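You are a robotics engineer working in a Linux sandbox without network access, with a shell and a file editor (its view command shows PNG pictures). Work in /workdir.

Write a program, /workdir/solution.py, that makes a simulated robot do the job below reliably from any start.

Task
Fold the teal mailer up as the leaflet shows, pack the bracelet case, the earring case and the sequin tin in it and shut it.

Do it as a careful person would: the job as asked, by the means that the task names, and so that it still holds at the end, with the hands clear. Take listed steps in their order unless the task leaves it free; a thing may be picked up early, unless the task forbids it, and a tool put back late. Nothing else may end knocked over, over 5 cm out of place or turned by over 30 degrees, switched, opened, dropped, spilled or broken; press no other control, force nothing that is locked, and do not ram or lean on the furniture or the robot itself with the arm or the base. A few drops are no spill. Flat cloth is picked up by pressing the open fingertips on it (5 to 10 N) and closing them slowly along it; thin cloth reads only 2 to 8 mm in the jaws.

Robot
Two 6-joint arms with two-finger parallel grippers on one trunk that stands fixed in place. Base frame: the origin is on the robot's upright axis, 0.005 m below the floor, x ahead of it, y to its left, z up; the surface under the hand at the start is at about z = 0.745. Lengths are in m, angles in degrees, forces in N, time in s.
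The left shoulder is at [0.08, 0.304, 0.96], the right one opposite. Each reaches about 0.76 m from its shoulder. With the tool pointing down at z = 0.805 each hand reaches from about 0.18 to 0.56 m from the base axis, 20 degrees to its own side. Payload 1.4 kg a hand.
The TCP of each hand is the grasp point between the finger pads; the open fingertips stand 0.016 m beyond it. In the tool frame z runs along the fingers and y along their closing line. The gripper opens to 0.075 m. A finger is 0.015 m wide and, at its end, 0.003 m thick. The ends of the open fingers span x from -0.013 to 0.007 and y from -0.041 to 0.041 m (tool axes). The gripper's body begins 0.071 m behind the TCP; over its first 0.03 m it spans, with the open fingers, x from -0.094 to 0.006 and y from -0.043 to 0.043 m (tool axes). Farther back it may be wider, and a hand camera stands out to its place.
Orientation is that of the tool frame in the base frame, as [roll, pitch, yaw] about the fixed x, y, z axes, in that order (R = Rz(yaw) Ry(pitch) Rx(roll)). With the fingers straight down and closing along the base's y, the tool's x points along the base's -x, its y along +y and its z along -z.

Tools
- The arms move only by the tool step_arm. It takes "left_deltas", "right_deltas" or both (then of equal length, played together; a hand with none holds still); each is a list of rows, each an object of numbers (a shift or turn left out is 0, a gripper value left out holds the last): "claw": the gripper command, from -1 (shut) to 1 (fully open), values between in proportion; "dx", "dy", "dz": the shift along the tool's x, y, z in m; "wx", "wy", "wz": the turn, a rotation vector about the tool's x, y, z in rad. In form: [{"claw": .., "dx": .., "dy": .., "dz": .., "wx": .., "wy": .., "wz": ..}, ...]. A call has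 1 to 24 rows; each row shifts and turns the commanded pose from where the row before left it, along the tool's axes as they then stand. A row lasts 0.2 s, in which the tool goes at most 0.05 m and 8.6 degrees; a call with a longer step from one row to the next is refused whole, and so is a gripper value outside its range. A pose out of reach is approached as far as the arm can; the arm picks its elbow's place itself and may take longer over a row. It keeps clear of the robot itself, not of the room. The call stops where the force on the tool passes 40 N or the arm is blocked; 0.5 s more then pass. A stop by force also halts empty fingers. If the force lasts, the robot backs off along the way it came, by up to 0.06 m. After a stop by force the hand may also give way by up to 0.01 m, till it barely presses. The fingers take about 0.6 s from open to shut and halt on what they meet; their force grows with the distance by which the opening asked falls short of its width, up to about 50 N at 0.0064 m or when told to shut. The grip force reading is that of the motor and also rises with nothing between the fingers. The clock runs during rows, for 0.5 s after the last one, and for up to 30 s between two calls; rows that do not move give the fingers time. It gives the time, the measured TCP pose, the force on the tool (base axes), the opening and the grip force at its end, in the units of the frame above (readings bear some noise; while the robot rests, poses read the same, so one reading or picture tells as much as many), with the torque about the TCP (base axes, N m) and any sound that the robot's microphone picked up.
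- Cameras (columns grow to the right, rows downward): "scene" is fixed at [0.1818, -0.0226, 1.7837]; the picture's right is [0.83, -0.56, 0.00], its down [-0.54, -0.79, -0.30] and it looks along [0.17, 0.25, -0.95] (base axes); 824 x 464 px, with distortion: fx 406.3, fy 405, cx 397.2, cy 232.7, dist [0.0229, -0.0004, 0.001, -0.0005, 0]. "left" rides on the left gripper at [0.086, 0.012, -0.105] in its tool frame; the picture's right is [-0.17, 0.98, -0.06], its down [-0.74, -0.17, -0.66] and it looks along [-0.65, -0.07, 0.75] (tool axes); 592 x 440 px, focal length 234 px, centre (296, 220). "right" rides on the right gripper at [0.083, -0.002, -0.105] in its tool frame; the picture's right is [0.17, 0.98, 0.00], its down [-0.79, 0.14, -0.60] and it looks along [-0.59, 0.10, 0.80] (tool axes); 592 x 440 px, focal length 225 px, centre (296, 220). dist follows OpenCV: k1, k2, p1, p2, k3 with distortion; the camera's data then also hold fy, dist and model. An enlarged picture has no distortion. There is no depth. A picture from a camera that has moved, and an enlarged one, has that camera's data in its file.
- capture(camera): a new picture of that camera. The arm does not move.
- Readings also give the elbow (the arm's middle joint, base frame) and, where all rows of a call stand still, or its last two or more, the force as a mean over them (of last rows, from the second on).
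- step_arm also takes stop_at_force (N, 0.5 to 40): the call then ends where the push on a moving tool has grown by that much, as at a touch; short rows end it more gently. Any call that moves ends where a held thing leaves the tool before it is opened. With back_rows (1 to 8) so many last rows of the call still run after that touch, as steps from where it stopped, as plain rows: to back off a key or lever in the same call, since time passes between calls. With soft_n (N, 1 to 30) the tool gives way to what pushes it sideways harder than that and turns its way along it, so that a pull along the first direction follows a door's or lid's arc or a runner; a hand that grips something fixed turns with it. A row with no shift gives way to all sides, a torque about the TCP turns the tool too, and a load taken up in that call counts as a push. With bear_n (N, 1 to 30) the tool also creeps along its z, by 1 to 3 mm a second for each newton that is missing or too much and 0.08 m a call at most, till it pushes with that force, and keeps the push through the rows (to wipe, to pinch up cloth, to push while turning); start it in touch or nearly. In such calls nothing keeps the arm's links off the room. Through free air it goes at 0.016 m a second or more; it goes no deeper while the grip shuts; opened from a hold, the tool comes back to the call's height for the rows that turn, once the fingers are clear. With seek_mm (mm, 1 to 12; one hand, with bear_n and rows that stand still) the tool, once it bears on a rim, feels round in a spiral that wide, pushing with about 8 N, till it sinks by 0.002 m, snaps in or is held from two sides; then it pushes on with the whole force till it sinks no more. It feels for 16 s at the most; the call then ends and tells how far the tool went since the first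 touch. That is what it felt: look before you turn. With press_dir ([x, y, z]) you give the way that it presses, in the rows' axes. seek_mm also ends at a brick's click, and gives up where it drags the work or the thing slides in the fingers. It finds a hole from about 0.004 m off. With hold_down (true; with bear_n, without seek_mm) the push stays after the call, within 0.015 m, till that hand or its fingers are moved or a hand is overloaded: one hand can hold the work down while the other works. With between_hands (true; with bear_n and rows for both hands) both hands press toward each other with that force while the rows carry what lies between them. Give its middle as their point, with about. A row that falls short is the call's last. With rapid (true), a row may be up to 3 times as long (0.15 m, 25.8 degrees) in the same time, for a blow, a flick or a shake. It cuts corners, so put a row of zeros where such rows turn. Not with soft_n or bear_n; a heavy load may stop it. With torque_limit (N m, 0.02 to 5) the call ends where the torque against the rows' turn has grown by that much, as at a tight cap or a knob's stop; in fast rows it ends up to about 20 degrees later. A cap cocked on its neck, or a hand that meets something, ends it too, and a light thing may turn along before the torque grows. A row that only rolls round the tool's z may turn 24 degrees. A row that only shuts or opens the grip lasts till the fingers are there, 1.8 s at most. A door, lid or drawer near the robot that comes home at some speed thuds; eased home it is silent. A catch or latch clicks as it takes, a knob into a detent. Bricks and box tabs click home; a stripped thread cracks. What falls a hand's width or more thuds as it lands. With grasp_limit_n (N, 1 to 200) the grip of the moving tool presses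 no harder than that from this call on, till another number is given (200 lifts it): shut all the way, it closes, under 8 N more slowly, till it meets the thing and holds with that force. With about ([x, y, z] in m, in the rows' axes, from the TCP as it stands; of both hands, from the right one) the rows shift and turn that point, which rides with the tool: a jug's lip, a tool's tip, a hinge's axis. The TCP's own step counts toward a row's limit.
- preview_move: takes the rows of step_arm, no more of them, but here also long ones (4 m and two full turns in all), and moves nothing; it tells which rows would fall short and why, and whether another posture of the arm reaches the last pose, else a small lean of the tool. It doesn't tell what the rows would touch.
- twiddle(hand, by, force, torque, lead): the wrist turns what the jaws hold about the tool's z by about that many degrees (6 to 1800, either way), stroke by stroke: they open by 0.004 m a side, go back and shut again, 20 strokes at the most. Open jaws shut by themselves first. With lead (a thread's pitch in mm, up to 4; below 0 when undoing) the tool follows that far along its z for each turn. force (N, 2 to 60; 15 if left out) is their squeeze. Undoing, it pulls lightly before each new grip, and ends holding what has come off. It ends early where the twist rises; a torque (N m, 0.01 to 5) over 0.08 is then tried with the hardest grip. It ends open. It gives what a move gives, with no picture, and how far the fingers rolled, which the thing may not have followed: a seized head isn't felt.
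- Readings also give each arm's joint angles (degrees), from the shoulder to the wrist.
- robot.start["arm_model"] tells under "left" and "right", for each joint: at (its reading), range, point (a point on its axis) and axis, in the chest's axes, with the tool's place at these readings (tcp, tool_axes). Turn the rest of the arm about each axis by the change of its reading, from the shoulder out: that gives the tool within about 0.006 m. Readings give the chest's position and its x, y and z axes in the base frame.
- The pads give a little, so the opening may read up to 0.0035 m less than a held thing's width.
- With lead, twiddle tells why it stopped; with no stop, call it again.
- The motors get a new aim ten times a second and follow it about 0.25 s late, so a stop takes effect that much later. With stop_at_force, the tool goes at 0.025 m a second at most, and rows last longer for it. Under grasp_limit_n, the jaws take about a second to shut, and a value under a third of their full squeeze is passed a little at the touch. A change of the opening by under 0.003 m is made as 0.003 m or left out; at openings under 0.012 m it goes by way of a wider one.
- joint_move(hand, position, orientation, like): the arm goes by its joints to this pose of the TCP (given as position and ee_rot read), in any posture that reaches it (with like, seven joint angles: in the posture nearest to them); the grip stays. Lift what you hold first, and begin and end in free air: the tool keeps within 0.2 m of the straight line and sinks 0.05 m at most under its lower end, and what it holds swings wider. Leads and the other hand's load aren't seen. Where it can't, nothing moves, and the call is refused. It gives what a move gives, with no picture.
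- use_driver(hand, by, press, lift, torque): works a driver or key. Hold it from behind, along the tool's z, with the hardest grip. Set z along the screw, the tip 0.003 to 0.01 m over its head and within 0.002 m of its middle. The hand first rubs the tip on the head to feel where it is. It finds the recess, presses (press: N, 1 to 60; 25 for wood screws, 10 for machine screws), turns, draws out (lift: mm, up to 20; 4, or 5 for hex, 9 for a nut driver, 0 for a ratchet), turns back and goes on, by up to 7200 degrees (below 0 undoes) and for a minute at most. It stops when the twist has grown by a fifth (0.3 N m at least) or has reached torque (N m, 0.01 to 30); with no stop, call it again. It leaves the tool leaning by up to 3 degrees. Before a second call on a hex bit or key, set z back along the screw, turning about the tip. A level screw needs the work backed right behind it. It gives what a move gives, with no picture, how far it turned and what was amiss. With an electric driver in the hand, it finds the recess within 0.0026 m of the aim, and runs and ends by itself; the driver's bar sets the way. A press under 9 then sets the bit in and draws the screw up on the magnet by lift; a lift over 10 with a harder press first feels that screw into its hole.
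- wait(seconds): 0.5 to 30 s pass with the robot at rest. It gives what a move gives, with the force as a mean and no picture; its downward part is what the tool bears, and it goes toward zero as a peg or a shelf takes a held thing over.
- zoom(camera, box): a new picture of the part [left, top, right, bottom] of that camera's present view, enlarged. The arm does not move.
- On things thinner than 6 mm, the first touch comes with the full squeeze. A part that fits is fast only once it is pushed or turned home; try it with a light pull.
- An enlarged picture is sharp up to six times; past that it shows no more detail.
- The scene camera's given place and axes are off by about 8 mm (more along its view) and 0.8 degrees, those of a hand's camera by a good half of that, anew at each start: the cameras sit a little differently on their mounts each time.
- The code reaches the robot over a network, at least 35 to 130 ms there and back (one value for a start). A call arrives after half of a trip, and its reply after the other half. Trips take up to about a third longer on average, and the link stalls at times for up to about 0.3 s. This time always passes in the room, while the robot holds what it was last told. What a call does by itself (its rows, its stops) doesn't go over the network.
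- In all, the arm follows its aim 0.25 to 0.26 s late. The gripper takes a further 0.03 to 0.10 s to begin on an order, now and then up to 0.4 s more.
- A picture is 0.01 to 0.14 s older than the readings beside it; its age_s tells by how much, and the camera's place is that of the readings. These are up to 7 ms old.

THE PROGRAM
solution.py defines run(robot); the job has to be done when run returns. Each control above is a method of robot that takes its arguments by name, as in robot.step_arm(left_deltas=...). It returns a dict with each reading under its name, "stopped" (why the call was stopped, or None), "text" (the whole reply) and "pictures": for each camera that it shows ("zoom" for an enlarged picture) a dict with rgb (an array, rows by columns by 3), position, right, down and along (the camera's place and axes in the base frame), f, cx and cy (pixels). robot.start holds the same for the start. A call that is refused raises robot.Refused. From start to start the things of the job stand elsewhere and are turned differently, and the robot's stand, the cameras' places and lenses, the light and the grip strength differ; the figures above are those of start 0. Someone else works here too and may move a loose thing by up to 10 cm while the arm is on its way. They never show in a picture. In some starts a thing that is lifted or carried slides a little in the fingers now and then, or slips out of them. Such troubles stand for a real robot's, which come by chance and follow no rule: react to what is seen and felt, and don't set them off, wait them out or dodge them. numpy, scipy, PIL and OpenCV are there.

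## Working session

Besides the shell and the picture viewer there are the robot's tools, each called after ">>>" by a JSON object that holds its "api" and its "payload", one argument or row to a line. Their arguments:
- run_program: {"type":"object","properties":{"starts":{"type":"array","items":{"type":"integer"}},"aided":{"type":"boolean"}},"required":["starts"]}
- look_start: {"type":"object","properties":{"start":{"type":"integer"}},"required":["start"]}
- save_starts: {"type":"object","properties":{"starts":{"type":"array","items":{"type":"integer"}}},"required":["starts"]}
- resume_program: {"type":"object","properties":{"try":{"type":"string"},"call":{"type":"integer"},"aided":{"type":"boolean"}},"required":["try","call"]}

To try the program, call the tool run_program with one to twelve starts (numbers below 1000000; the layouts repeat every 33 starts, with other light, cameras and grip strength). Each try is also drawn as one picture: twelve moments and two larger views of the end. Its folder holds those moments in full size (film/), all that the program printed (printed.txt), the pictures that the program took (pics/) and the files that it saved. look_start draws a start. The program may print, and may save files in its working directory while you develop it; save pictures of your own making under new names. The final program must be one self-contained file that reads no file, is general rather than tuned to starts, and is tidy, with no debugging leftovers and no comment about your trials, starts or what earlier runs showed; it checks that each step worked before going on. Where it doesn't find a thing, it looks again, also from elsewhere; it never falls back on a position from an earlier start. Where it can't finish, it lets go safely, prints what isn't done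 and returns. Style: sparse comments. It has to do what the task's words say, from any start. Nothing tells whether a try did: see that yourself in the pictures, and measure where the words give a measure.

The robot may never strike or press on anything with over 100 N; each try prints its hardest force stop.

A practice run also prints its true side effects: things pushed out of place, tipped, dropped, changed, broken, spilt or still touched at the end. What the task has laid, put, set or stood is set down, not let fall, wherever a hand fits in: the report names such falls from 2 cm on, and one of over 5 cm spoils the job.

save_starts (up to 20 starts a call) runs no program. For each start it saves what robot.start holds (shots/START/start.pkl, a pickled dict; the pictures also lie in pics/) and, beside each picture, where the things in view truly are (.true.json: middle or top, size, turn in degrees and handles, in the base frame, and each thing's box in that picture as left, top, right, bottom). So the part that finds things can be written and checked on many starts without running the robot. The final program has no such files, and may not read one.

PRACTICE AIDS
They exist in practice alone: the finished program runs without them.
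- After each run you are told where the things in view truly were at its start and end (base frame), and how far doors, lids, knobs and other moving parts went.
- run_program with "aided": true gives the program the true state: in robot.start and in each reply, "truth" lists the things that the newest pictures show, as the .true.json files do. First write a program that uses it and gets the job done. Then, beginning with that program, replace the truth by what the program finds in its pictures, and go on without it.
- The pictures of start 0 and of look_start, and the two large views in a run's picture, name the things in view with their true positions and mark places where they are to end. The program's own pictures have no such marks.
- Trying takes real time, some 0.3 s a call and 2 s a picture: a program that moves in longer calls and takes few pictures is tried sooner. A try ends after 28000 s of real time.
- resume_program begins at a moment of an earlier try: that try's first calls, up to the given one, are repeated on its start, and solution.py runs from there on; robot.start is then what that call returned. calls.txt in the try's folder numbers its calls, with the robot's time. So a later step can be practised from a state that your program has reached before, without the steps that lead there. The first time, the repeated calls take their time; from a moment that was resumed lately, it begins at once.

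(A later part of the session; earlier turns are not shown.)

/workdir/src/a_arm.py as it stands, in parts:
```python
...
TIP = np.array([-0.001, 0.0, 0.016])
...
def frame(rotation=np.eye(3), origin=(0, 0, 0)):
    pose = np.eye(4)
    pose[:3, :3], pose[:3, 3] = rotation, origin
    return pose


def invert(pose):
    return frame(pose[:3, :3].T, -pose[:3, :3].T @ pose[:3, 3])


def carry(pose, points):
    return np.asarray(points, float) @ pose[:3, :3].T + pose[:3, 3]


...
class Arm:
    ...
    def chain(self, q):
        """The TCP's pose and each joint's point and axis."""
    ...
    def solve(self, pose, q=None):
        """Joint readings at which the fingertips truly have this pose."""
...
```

```bash
cd /workdir
cat dev/summ.py dev/top.py; cat shots/22/pics/000_scene.true.json | python3 -c "
import json,sys
print([t['name'] for t in json.load(sys.stdin)])"
```

```text
import json,pickle,numpy as np
from PIL import Image, ImageDraw
for s in range(33):
    T={}
    for c in ['scene','left','right']:
        for t in json.load(open(f'shots/{s}/pics/000_{c}.true.json'))['things']: T[t['name']]=t
    d=pickle.load(open(f'shots/{s}/start.pkl','rb'))
    g=lambda n:(T[n]['centre'][:2],T[n]['yaw']) if n in T else None
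    print(s,T['teal mailer']['centre'],T['teal mailer']['yaw'],T['teal mailer']['size'][:2],'B',g('bracelet case'),'E',g('earring case'),'S',g('sequin tin'),'cam',d['pictures']['scene']['position'].round(2), d['pictures']['scene']['f'],[n for n in T if 'teal mailer' not in n and n not in('bracelet case','earring case','sequin tin','order board')])
ims=[Image.open(f'shots/{s}/pics/000_scene.png') for s in range(33)]
print(set(i.size for i in ims))
for k in range(3):
    M=Image.new('RGB',(618*3,348*4))
    for i,im in enumerate(ims[k*12:k*12+12]):
        im=im.resize((618,348)); ImageDraw.Draw(im).text((5,5),str(k*12+i),fill='yellow')
        M.paste(im,(618*(i%3),348*(i//3)))
    M.save(f'dev/m{k}.png')
import pickle,numpy as np,cv2
S=0.004
xs=np.arange(1.05,-0.05,-S);ys=np.arange(0.85,-0.65,-S)
P=np.stack(np.broadcast_arrays(xs[:,None],ys[None,:],0.742),-1)
T=[]
for s in range(33):
    j=pickle.load(open(f'shots/{s}/start.pkl','rb'))['pictures']['scene']
    d=P-j['position'];z=d@j['along'];x=(d@j['right'])/z;y=(d@j['down'])/z
    r2=x*x+y*y;k=1+j['dist'][0]*r2+j['dist'][1]*r2*r2
    w=cv2.remap(j['rgb'][...,::-1],(x*k*j['f']+j['cx']).astype('f4'),(y*k*j['fy']+j['cy']).astype('f4'),cv2.INTER_LINEAR).copy()
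    for y0 in(.3,-.3): cv2.circle(w,(int((0.85-y0)/S),int((1.05-.06)/S)),int(.55/S),(0,255,255),1)
    cv2.putText(w,str(s),(3,15),0,0.5,(0,255,255));T.append(w)
    if s<6: print(j['dist'],j['model'])
T+=[T[0]*0]*2
cv2.imwrite('dev/a.png',np.vstack([np.hstack(T[i*5:i*5+5]) for i in range(7)]))Traceback (most recent call last):
  File "<string>", line 3, in <module>
    print([t['name'] for t in json.load(sys.stdin)])
           ~^^^^^^^^
TypeError: string indices must be integers, not 'str'
```

```bash
cd /workdir && cat > dev/top.py <<'EOF'
import pickle,json,numpy as np,cv2
S=0.0042
xs=np.arange(.92,0.0,-S);ys=np.arange(0.72,-0.5,-S)
P=np.stack(np.broadcast_arrays(xs[:,None],ys[None,:],0.742),-1)
T=[]
for s in range(33):
    j=pickle.load(open(f'shots/{s}/start.pkl','rb'))['pictures']['scene']
    d=P-j['position'];z=d@j['along'];x=(d@j['right'])/z;y=(d@j['down'])/z
    r2=x*x+y*y;k=1+j['dist'][0]*r2+j['dist'][1]*r2*r2
    w=cv2.remap(j['rgb'][...,::-1],(x*k*j['f']+j['cx']).astype('f4'),(y*k*j['fy']+j['cy']).astype('f4'),cv2.INTER_LINEAR).copy()
    for y0 in(.3,-.3): cv2.circle(w,(int((ys[0]-y0)/S),int((xs[0]-.06)/S)),int(.53/S),(0,255,255),1)
    cv2.putText(w,str(s),(3,15),0,0.5,(0,255,255));T.append(w)
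    t={}
    for c in ['scene','left','right']:
        for q in json.load(open(f'shots/{s}/pics/000_{c}.true.json'))['things']: t[q['name']]=q
    m,b=t['teal mailer'],t.get('order board');a=np.radians(m['yaw']);R=np.array([[np.cos(a),np.sin(a)],[-np.sin(a),np.cos(a)]])
    print(s,m['centre'][:2],int(m['yaw']),b and (b['centre'][:2],int(b['yaw']),(R@np.subtract(b['centre'],m['centre'])[:2]*1e3).astype(int).tolist()),end=' | ' if s%2==0 else '\n')
T+=[T[0]*0]*3
cv2.imwrite('dev/a.png',np.vstack([np.hstack(T[i*6:i*6+6]) for i in range(6)]))
EOF
python3 dev/top.py
```

```text
0 [0.313, 0.252] -47 ([0.38, -0.026], -93, [249, -140]) | 1 [0.364, 0.125] -90 ([0.367, -0.101], 96, [226, 2])
2 [0.468, 0.107] -176 ([0.377, -0.287], -145, [118, 386]) | 3 [0.441, 0.228] -104 ([0.485, -0.15], -96, [356, 134])
4 [0.431, 0.388] -49 None | 5 [0.438, 0.118] -114 ([0.381, -0.24], -98, [350, 93])
6 [0.407, 0.087] -100 ([0.384, -0.146], 69, [233, 17]) | 7 [0.391, 0.213] -75 ([0.486, -0.13], -105, [355, 2])
8 [0.342, 0.377] -92 ([0.366, -0.101], -84, [476, 40]) | 9 [0.413, -0.024] -92 ([0.423, -0.313], -124, [288, 20])
10 [0.418, 0.217] -80 None | 11 [0.358, 0.213] -69 ([0.338, -0.119], -131, [302, -137])
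12 [0.4, 0.095] -98 ([0.418, -0.208], -89, [297, 59]) | 13 [0.471, 0.214] -88 ([0.581, -0.158], 113, [375, 96])
14 [0.332, 0.359] -117 ([0.385, -0.107], -10, [391, 258]) | 15 [0.419, 0.093] -77 ([0.428, -0.231], -96, [317, -64])
16 [0.466, -0.009] -64 ([0.499, -0.336], 58, [308, -113]) | 17 [0.414, -0.06] -80 None
18 [0.359, 0.254] -87 None | 19 [0.329, 0.14] -123 ([0.422, -0.151], -89, [193, 236])
20 [0.462, 0.245] -101 ([0.426, -0.067], 100, [313, 24]) | 21 [0.422, 0.095] -71 ([0.515, -0.137], 99, [249, 12])
22 [0.428, 0.252] -101 ([0.484, -0.077], -92, [312, 117]) | 23 [0.469, 0.121] -75 ([0.459, -0.277], -100, [381, -112])
24 [0.458, 0.162] -68 ([0.485, -0.16], 58, [308, -95]) | 25 [0.413, 0.279] -125 ([0.478, -0.032], -96, [217, 231])
26 [0.327, 0.155] -90 ([0.419, -0.226], 73, [381, 91]) | 27 [0.375, 0.022] -96 ([0.372, -0.324], -126, [344, 33])
28 [0.316, 0.206] -80 None | 29 [0.358, 0.162] -54 ([0.44, -0.116], -91, [273, -97])
30 [0.297, 0.36] -70 ([0.478, -0.023], 107, [421, 39]) | 31 [0.403, 0.079] -108 ([0.376, -0.254], -123, [325, 77])
32 [0.434, -0.034] -84 ([0.436, -0.33], 94, [294, -28]) | 
```

View /workdir/dev/a.png

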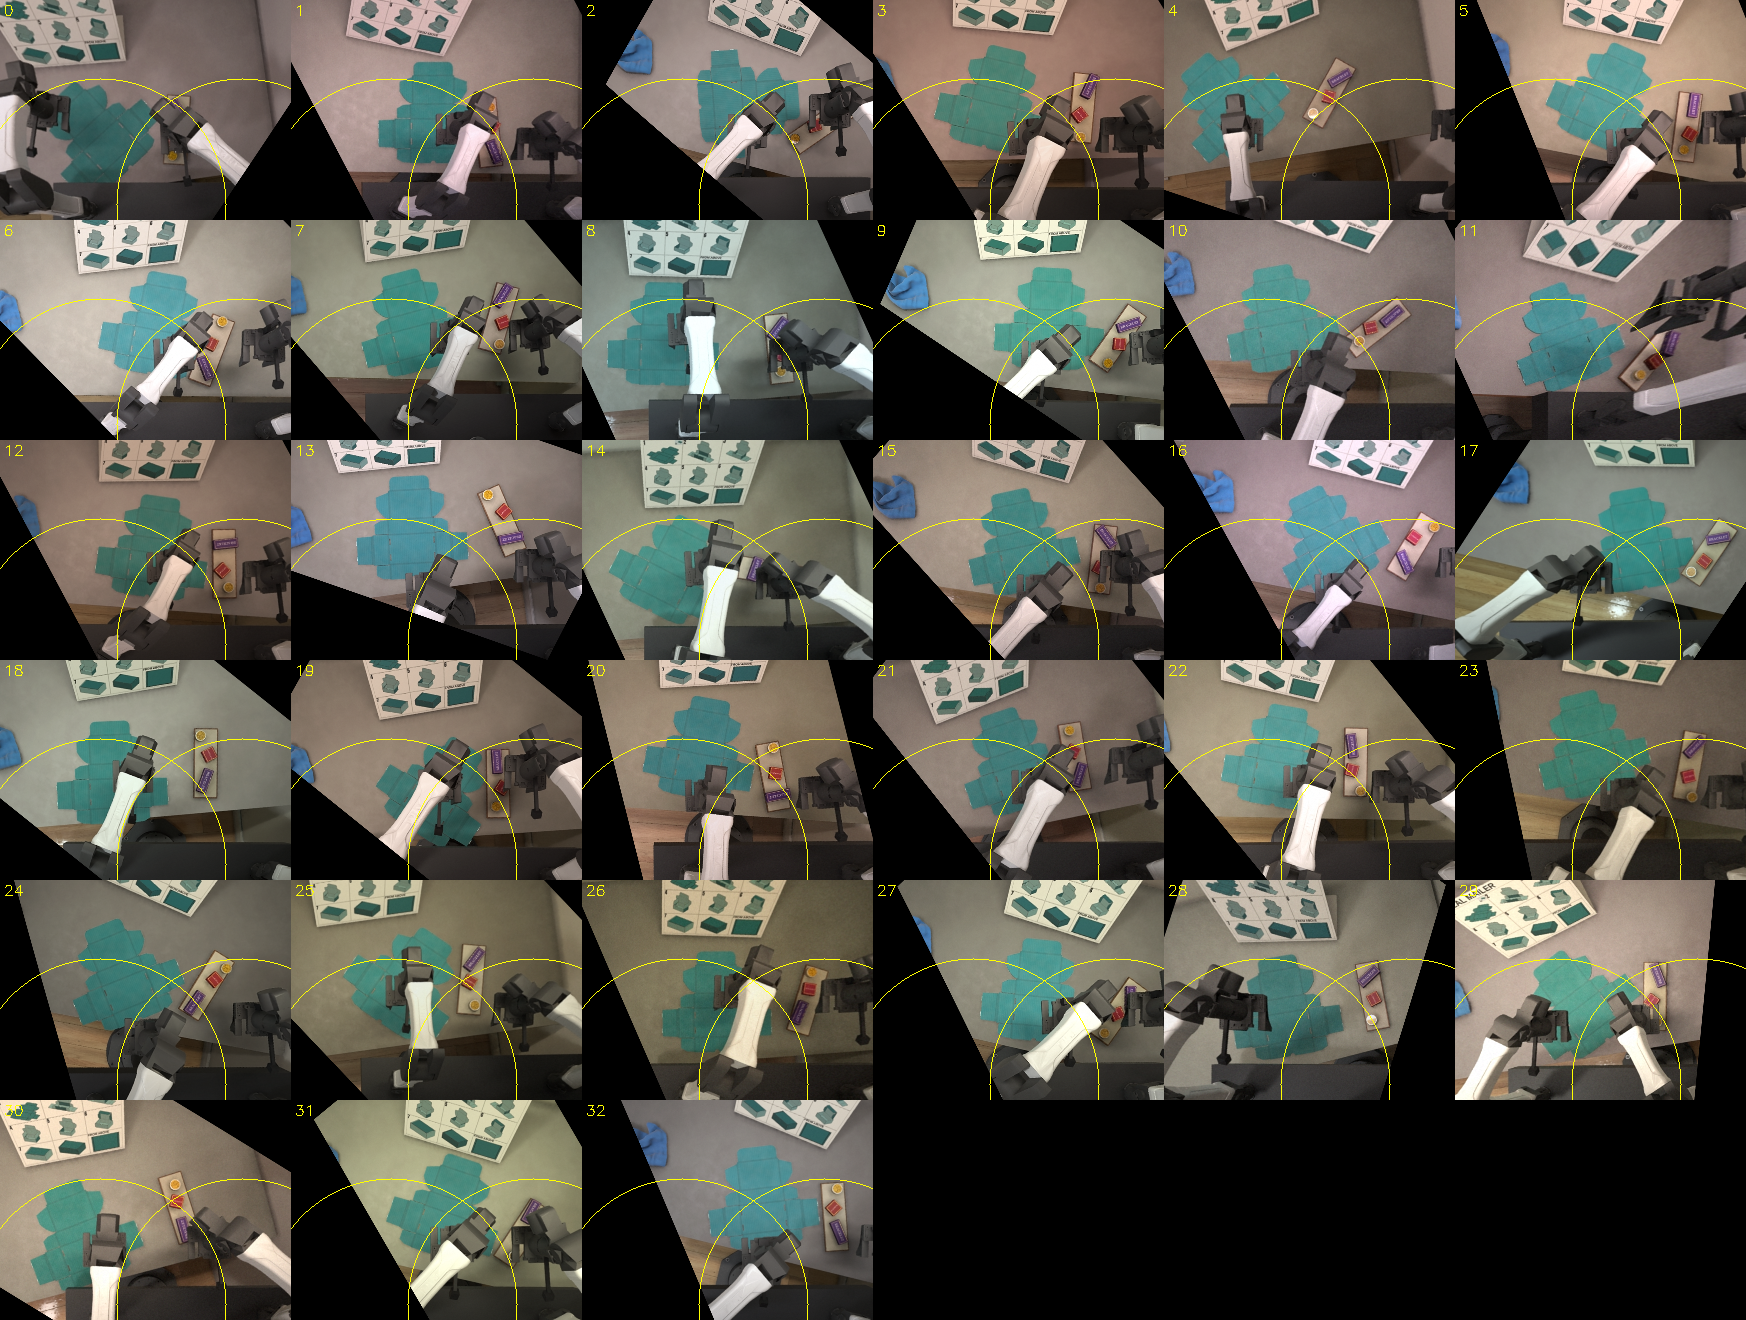

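```bash
cd /workdir && cat > dev/an6.py <<'EOF'
import sys,os;os.chdir('/tmp');sys.path.insert(0,'/workdir/dev')
from x0 import *
np.set_printoptions(precision=3)
rec,arms=pickle.load(open('/workdir/runs/026_start22/rec.pkl','rb'))
a=arms['left'];print(np.degrees(a.limits).T);print(carry(invert(a.tool),a.points).T,(a.axes@a.tool[:3,:3]).T,np.degrees(a.home),sep='\n')
D=[];T=[]
for tag,h,q,g,c,f,F,M in rec:
    a=arms[h];a.offset*=0;a.sag*=0
    try:qc=a.solve(c@frame(origin=TIP),q)
    except OutOfReach:continue
    now,p,ax=a.chain(q);D.append(qc-q);T.append(-(np.cross(ax,now[:3,3]-p)@F+ax@M))
D=np.array(D);T=np.array(T)
for j in range(6):
    k=np.polyfit(D[:,j],T[:,j],1);print(j,k,np.std(T[:,j]-np.polyval(k,D[:,j])),T[:,j].std(),1/np.polyfit(T[:,j],D[:,j],1)[0])
EOF
python3 dev/an6.py; ls runs/007_start12/pics runs/008_start32/pics runs/004_start3/pics | grep png | tr '\n' ' '; cat dev/e4.py
```

```text
[[-145.  -85.   14.  -85.    5. -115.]
 [ 170.  115.  172.   85.  175.  115.]]
[[ 0.283  0.264  0.195 -0.044 -0.082 -0.044]
 [ 0.105  0.099  0.076 -0.    -0.012 -0.   ]
 [ 0.033 -0.008 -0.262 -0.24  -0.166 -0.131]]
[[ 0.001 -0.305 -0.305 -0.305 -0.952  0.   ]
 [ 0.003  0.952  0.952  0.952 -0.305 -0.   ]
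 [ 1.    -0.003 -0.003 -0.003  0.    -1.   ]]
[17.8  15.72 92.9  71.25 89.85 17.78]
0 [44.672  0.119] 0.1987997683726471 0.2900299868816144 84.26122777732012
1 [69.645  0.02 ] 0.8405832978580741 2.2182162115153705 81.32324471488546
2 [91.638  0.047] 0.4442716151227026 1.6566405043934078 98.73902763131888
3 [13.405  0.022] 0.5710347804631737 0.8770335410806996 23.27002285309159
4 [ 6.056 -0.025] 0.15089172746124457 0.17156502509789415 26.739029000963168
5 [ 9.075 -0.012] 0.10979061238992575 0.1447109719021893 21.383478688661597
000_left.png 000_right.png 000_scene.png 058_zoom.png 059_zoom.png 062_zoom.png 066_zoom.png 067_zoom.png 070_zoom.png 000_left.png 000_right.png 000_scene.png 010_zoom.png 011_right.png 013_right.png 015_right.png 018_right.png 020_right.png 022_right.png 024_zoom.png 026_right.png 030_zoom.png 032_right.png 036_zoom.png 038_right.png 042_zoom.png 044_right.png 048_zoom.png 050_right.png 054_right.png 000_left.png 000_right.png 000_scene.png 010_zoom.png 012_right.png 014_right.png 017_right.png 019_right.png 021_right.png 023_right.png 026_right.png 034_right.png 037_right.png 041_right.png 044_right.png 048_right.png 051_right.png 056_right.png 058_right.png 063_right.png 065_right.png 069_right.png def run(robot):
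    b=B(robot);m=M(robot,b);D=E(180,0,180)
    for h,p in(('left',[.35,.2,.95]),('right',[.3,-.25,.95])):
        robot.joint_move(hand=h,position=p,orientation=[180,0,180]);b.c[h]=(np.array(p),D)
    m.tip('left',(-40,35,30),m.O(-90,0,10),claw=1);m.tip('left',(-40,35,-25),v=.01)
    R=m.O(0,15,-20);U=25
    m.tip('right',(U,-140,30),R,claw=-1);m.tip('right',(U,-140,-6),v=.01)
    m.tip('right',(U,-114,-5),v=.005);m.tr('edge',robot.zoom(camera='right',box=[246,170,346,245]))
    for a in(3,10,20,30,45,60):
        m.tip('right',(U,-61.5-53*np.cos(np.radians(a)),53*np.sin(np.radians(min(a,45)))+2),v=.005);m.tr(a,robot.capture(camera='right'))
    m.tip('right',(60,-125,40),v=.015);m.tr('rel',robot.capture(camera='right'))
    m.tip('left',(-40,35,30));m.tip('left',(-80,15,30),m.O(180,-25,0),claw=.5);m.tip('left',(-80,25,-25),v=.01)
    m.tip('right',(60,-130,10),v=.015)
    for v in(-85,-65,-50,-35,-20):
        m.tip('right',(60,-100,20),v=.008)
        m.tip('right',(60,v,35),v=.008);m.tr('push %d'%v,robot.capture(camera='right'))
        m.tip('right',(60,-125,40),v=.015);m.tr('rel',robot.capture(camera='right'))
        m.tip('right',(60,-125,20),v=.015)
    robot.wait(seconds=20);m.tr('wait',robot.capture(camera='right'))
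```

```bash
cd /workdir && ls -la . dev src
```

```text
.:
total 40
drwxr-xr-x  8 agent agent 4096 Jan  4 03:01 .
drwxr-xr-x 22 root  root  4096 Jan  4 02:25 ..
drwxr-xr-x  3 agent agent 4096 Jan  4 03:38 dev
drwxr-xr-x  2 agent agent 4096 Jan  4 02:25 pics
drwxr-xr-x 27 agent agent 4096 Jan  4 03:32 runs
drwxr-xr-x 35 agent agent 4096 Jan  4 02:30 shots
-rw-r--r--  1 agent agent 1205 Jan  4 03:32 solution.py
drwxr-xr-x  2 agent agent 4096 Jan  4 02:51 src
drwxr-xr-x  3 agent agent 4096 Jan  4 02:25 start0

dev:
total 16268
drwxr-xr-x 3 agent agent    4096 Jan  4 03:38 .
drwxr-xr-x 8 agent agent    4096 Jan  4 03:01 ..
drwxr-xr-x 2 agent agent    4096 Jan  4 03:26 __pycache__
-rw-r--r-- 1 agent agent 2892340 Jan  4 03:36 a.png
-rw-r--r-- 1 agent agent     974 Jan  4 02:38 an2.py
-rw-r--r-- 1 agent agent    1332 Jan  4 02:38 an3.py
-rw-r--r-- 1 agent agent    2567 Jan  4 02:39 an4.py
-rw-r--r-- 1 agent agent    1412 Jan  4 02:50 an5.py
-rw-r--r-- 1 agent agent     728 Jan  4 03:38 an6.py
-rw-r--r-- 1 agent agent 1550034 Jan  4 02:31 b.png
-rw-r--r-- 1 agent agent   38557 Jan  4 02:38 cal.pkl
-rw-r--r-- 1 agent agent    1632 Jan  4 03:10 devkit.py
-rw-r--r-- 1 agent agent     786 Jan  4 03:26 dry.py
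-rw-r--r-- 1 agent agent    1779 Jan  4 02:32 e1.py
-rw-r--r-- 1 agent agent    1633 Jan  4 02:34 e2.py
-rw-r--r-- 1 agent agent     998 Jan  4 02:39 e3.py
-rw-r--r-- 1 agent agent    1262 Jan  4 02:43 e4.py
-rw-r--r-- 1 agent agent     948 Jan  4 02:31 geo.py
-rw-r--r-- 1 agent agent    1310 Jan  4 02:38 kin.py
-rwxr-xr-x 1 agent agent     373 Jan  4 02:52 last.sh
-rw-r--r-- 1 agent agent    1580 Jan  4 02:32 lib0.py
-rw-r--r-- 1 agent agent    1609 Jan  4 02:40 lib1.py
-rw-r--r-- 1 agent agent 3464575 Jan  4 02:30 m0.png
-rw-r--r-- 1 agent agent 3481646 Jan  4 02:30 m1.png
-rw-r--r-- 1 agent agent 2668701 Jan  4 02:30 m2.png
-rw-r--r-- 1 agent agent     610 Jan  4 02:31 mont.py
-rw-r--r-- 1 agent agent 2440103 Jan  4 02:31 rect.png
-rw-r--r-- 1 agent agent     716 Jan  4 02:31 rect.py
-rw-r--r-- 1 agent agent    1063 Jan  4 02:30 summ.py
-rw-r--r-- 1 agent agent    1227 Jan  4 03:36 top.py
-rw-r--r-- 1 agent agent    3085 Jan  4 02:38 vis.py
-rw-r--r-- 1 agent agent    5118 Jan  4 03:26 x0.py

src:
total 20
drwxr-xr-x 2 agent agent  4096 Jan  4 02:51 .
drwxr-xr-x 8 agent agent  4096 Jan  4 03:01 ..
-rw-r--r-- 1 agent agent 10932 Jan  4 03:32 a_arm.py
```

```bash
cd /workdir && cat src/a_arm.py
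```

```text
"""Fold a roll-end mailer, pack three things in it and shut it."""
import cv2
import numpy as np
from scipy.optimize import least_squares
from scipy.spatial.transform import Rotation

MM = 0.001
HANDS = ("left", "right")
JOINTS = [0, 1, 3, 4, 5, 6]
TIP = np.array([-0.001, 0.0, 0.016])
OPENING = 0.075
PLAY = np.radians([0.28, 0.7, 0.65, 0.5, 0.48, 0.4])
STIFFNESS = np.array([80.0, 80.0, 80.0, 40.0, 15.0, 15.0])
X, Y, Z = np.eye(3)


class Trouble(Exception):
    """A step did not work."""


class OutOfReach(Trouble):
    """A planned pose has no free posture."""


# ---------------------------------------------------------------- geometry

def unit(v):
    v = np.asarray(v, float)
    return v / np.maximum(np.linalg.norm(v, axis=-1, keepdims=True), 1e-12)


def spin(vector):
    return cv2.Rodrigues(np.asarray(vector, float))[0]


def turn(axis, degrees):
    return spin(unit(axis) * np.radians(degrees))


def rotvec(matrix):
    return Rotation.from_matrix(matrix).as_rotvec()


def frame(rotation=np.eye(3), origin=(0, 0, 0)):
    pose = np.eye(4)
    pose[:3, :3], pose[:3, 3] = rotation, origin
    return pose


def invert(pose):
    return frame(pose[:3, :3].T, -pose[:3, :3].T @ pose[:3, 3])


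def carry(pose, points):
    return np.asarray(points, float) @ pose[:3, :3].T + pose[:3, 3]


def about(point, rotation):
    return frame(rotation, point - rotation @ point)


def blend(a, b, share):
    step = rotvec(a[:3, :3].T @ b[:3, :3]) * share
    return frame(a[:3, :3] @ spin(step), a[:3, 3] + (b[:3, 3] - a[:3, 3]) * share)


def apart(a, b):
    """Distance in metres and angle in degrees between two poses."""
    angle = np.linalg.norm(rotvec(a[:3, :3].T @ b[:3, :3]))
    return np.linalg.norm(a[:3, 3] - b[:3, 3]), np.degrees(angle)


def heading(vector):
    return np.degrees(np.arctan2(vector[1], vector[0]))


def wrap(degrees):
    return (degrees + 180) % 360 - 180


def attitude(camera_side, lean_x=0.0, lean_y=0.0):
    """Fingers down, camera toward that heading, wrist leaning toward x and y."""
    lean = spin(np.radians([-lean_y, lean_x, 0.0]))
    return lean @ turn(Z, camera_side) @ turn(X, 180)


# --------------------------------------------------------------------- arm

class Arm:
    """Kinematics of one arm, as read from its motors and as it truly stands."""

    def __init__(self, name, start):
        model = start["arm_model"][name]
        chest = np.array(start["chest position"])
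        self.name = name
        self.home = np.radians(model["at"])[JOINTS]
        self.limits = np.radians(model["range"])[JOINTS] + np.radians([3, -3])
        self.limits[2, 0] = np.radians(14)
        self.points = np.array(model["point"])[JOINTS] + chest
        self.axes = unit(np.array(model["axis"])[JOINTS])
        self.tool = frame(spin(rotvec(np.array(model["tool_axes"]).T)), model["tcp"] + chest)
        self.offset = np.zeros(6)
        self.sag = np.array([0, -0.025, 0, -0.02, 0, 0])
        self.eye = invert(self.reading(start)) @ camera_pose(start["pictures"][name])
        self.eye_fix = np.eye(4)
        self.q = self.home.copy()
        self.goal = self.home.copy()
        self.slack = np.zeros(6)
        self.force = np.zeros(3)
        self.command = self.tool.copy()
        self.gap = OPENING

    def reading(self, reply):
        angles = reply[self.name + "_ee_rot"]
        return frame(Rotation.from_euler("xyz", angles, degrees=True).as_matrix(),
                     reply[self.name + "_position"])

    def chain(self, q):
        """The TCP's pose and each joint's point and axis."""
        rotation, shift = np.eye(3), np.zeros(3)
        points, axes = np.empty((6, 3)), np.empty((6, 3))
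        for i, (point, axis) in enumerate(zip(self.points, self.axes)):
            points[i], axes[i] = rotation @ point + shift, rotation @ axis
            rotation = rotation @ spin(axis * (q[i] - self.home[i]))
            shift = points[i] - rotation @ point
        return frame(rotation, shift) @ self.tool, points, axes

    def bent(self, q):
        _, points, axes = self.chain(q)
        lever = points[5] - points
        return q + self.offset + self.sag * (axes[:, 0] * lever[:, 1] - axes[:, 1] * lever[:, 0])

    def tip(self, q=None):
        """The true pose of the point between the fingertips."""
        return self.chain(self.bent(self.q if q is None else q))[0] @ frame(origin=TIP)

    def camera(self, q=None):
        return self.tip(q) @ frame(origin=-TIP) @ self.eye @ self.eye_fix

    def bearing(self, point):
        return heading(np.asarray(point) - self.points[0])

    def guess(self, pose):
        swing = self.bearing(pose[:3, 3] - 0.17 * pose[:3, 2])
        base = self.home[0] + np.radians(swing - self.bearing(self.points[3])) * self.axes[0, 2]
        q = np.r_[base, np.radians([45, 85, 45, 90, 0])]
        now, _, axes = self.chain(q)
        q[5] = np.radians(wrap(heading(pose[:3, 0]) - heading(now[:3, 0]))) * np.sign(axes[5, 2])
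        return np.clip(q, *self.limits.T)

    def solve(self, pose, q=None):
        """Joint readings at which the fingertips truly have this pose."""
        q = self.guess(pose) if q is None else q.copy()
        for _ in range(25):
            now, points, axes = self.chain(self.bent(q))
            tip = carry(now, TIP)
            twist = cv2.Rodrigues(pose[:3, :3] @ now[:3, :3].T)[0].ravel()
            error = np.r_[pose[:3, 3] - tip, 0.2 * twist]
            if np.abs(error).max() < 5e-5:
                return q
            jacobian = np.r_[np.cross(axes, tip - points).T, 0.2 * axes.T]
            step = np.linalg.solve(jacobian.T @ jacobian + 2e-5 * np.eye(6), jacobian.T @ error)
            q = np.clip(q + step * min(1, 0.4 / np.abs(step).max()), *self.limits.T)
        raise OutOfReach(f"the {self.name} hand cannot reach {pose[:3, 3].round(3)}")

    def order(self, q, force):
        """The pose to command so that the soft joints settle at q and exert this force."""
        self.slack = np.clip(self.slack + (q - self.goal) / np.radians(0.12), -1, 1)
        self.goal, self.force = q, force
        now, points, axes = self.chain(q)
        torque = np.cross(axes, carry(now, TIP) - points) @ force
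        aim = q + PLAY * self.slack + torque / STIFFNESS + getattr(self,'bias',0)
        margin = np.radians([2.5, 2.5, 7, 2.5, 2.5, 2.5])
        return self.chain(np.clip(aim, self.limits[:, 0] - margin, self.limits[:, 1] + margin))[0]

    def row(self, pose, gap):
        step = invert(self.command) @ pose
        self.command, self.gap = pose, gap
        row = dict(zip(("dx", "dy", "dz", "wx", "wy", "wz"),
                       map(float, np.r_[step[:3, 3], rotvec(step[:3, :3])])))
        row["claw"] = float(np.clip(2 * gap / OPENING - 1, -1, 1))
        return row


def camera_pose(picture):
    axes = np.c_[picture["right"], picture["down"], picture["along"]]
    return frame(spin(rotvec(axes)), picture["position"])


class Path:
    """Planned rows of one arm, each as joint readings, force and opening."""

    def __init__(self, arm):
        self.arm, self.rows = arm, []
        self.q, self.force, self.gap = arm.goal, arm.force, arm.gap

    @property
    def pose(self):
        return self.arm.tip(self.q)

    def add(self, postures, force, gap):
        force = self.force if force is None else np.asarray(force, float)
        gap = self.gap if gap is None else gap
        for i, q in enumerate(postures, 1):
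            self.rows.append((q, self.force + (force - self.force) * i / len(postures), gap))
        self.q, self.force, self.gap = postures[-1], force, gap
        return self

    def line(self, pose, step=0.02, force=None, gap=None, rows=1):
        begin = self.pose
        distance, angle = apart(begin, pose)
        count = max(rows, int(np.ceil(max(distance / step, angle / 6.5))))
        postures = [self.q]
        for i in range(1, count + 1):
            postures.append(self.arm.solve(blend(begin, pose, i / count), postures[-1]))
        return self.add(postures[1:], force, gap)

    def shift(self, vector, **options):
        return self.line(frame(origin=vector) @ self.pose, **options)

    def stay(self, rows=1, force=None, gap=None):
        return self.add([self.q] * rows, force, gap)

    def swing(self, pose, gap=None):
        """Go by the joints, through free air."""
        end = self.arm.solve(pose)
        marks = [self.arm.tip(q) for q in np.linspace(self.q, end, 7)]
        spans = np.array([apart(a, b) for a, b in zip(marks, marks[1:])]) / [0.036, 6.8]
        count = max(1, int(np.ceil(6 * spans.max())))
        return self.add(list(np.linspace(self.q, end, count + 1)[1:]), np.zeros(3), gap)


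class Body:
    """Both arms, and the calls that move them."""

    def __init__(self, robot):
        self.robot = robot
        self.arms = {name: Arm(name, robot.start) for name in HANDS}
        self.left, self.right = self.arms["left"], self.arms["right"]
        self.reply = robot.start
        self.heard = ""

    def note(self, reply):
        self.reply = reply
        self.heard += reply["text"]
        for name, arm in self.arms.items():
            if name + "_joint angles" in reply:
                arm.q = np.radians(reply[name + "_joint angles"])[JOINTS]

    def settle(self, arm):
        """Make the commanded pose known again: it becomes the present one."""
        pose = arm.chain(arm.q)[0]
        angles = Rotation.from_matrix(pose[:3, :3]).as_euler("xyz", degrees=True)
        self.note(self.robot.joint_move(hand=arm.name, position=pose[:3, 3].tolist(),
                                        orientation=angles.tolist()))
        arm.command, arm.goal = pose, arm.q.copy()
        arm.slack, arm.force = np.zeros(6), np.zeros(3)

    def play(self, *paths, **options):
        length = max(len(path.rows) for path in paths)
        lists = {path.arm.name + "_deltas": [] for path in paths}
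        for path in paths:
            if len(path.rows) < length:
                path.stay(length - len(path.rows))
        for i in range(length):
            begins = [path.arm.command for path in paths]
            ends = [path.arm.order(*path.rows[i][:2]) for path in paths]
            parts = int((np.array([apart(*pair) for pair in zip(begins, ends)]) / [0.049, 8.5]).max()) + 1
            for path, begin, end in zip(paths, begins, ends):
                for k in range(1, parts + 1):
                    row = path.arm.row(blend(begin, end, k / parts), path.rows[i][2])
                    lists[path.arm.name + "_deltas"].append(row)
        total = len(next(iter(lists.values())))
        for first in range(0, total, 24):
            chunk = {key: rows[first:first + 24] for key, rows in lists.items()}
            self.note(self.robot.step_arm(**chunk, **options))
            if self.reply["stopped"] or "out of reach" in self.reply["text"]:
                raise Trouble(self.reply["stopped"] or "an arm fell short")
```

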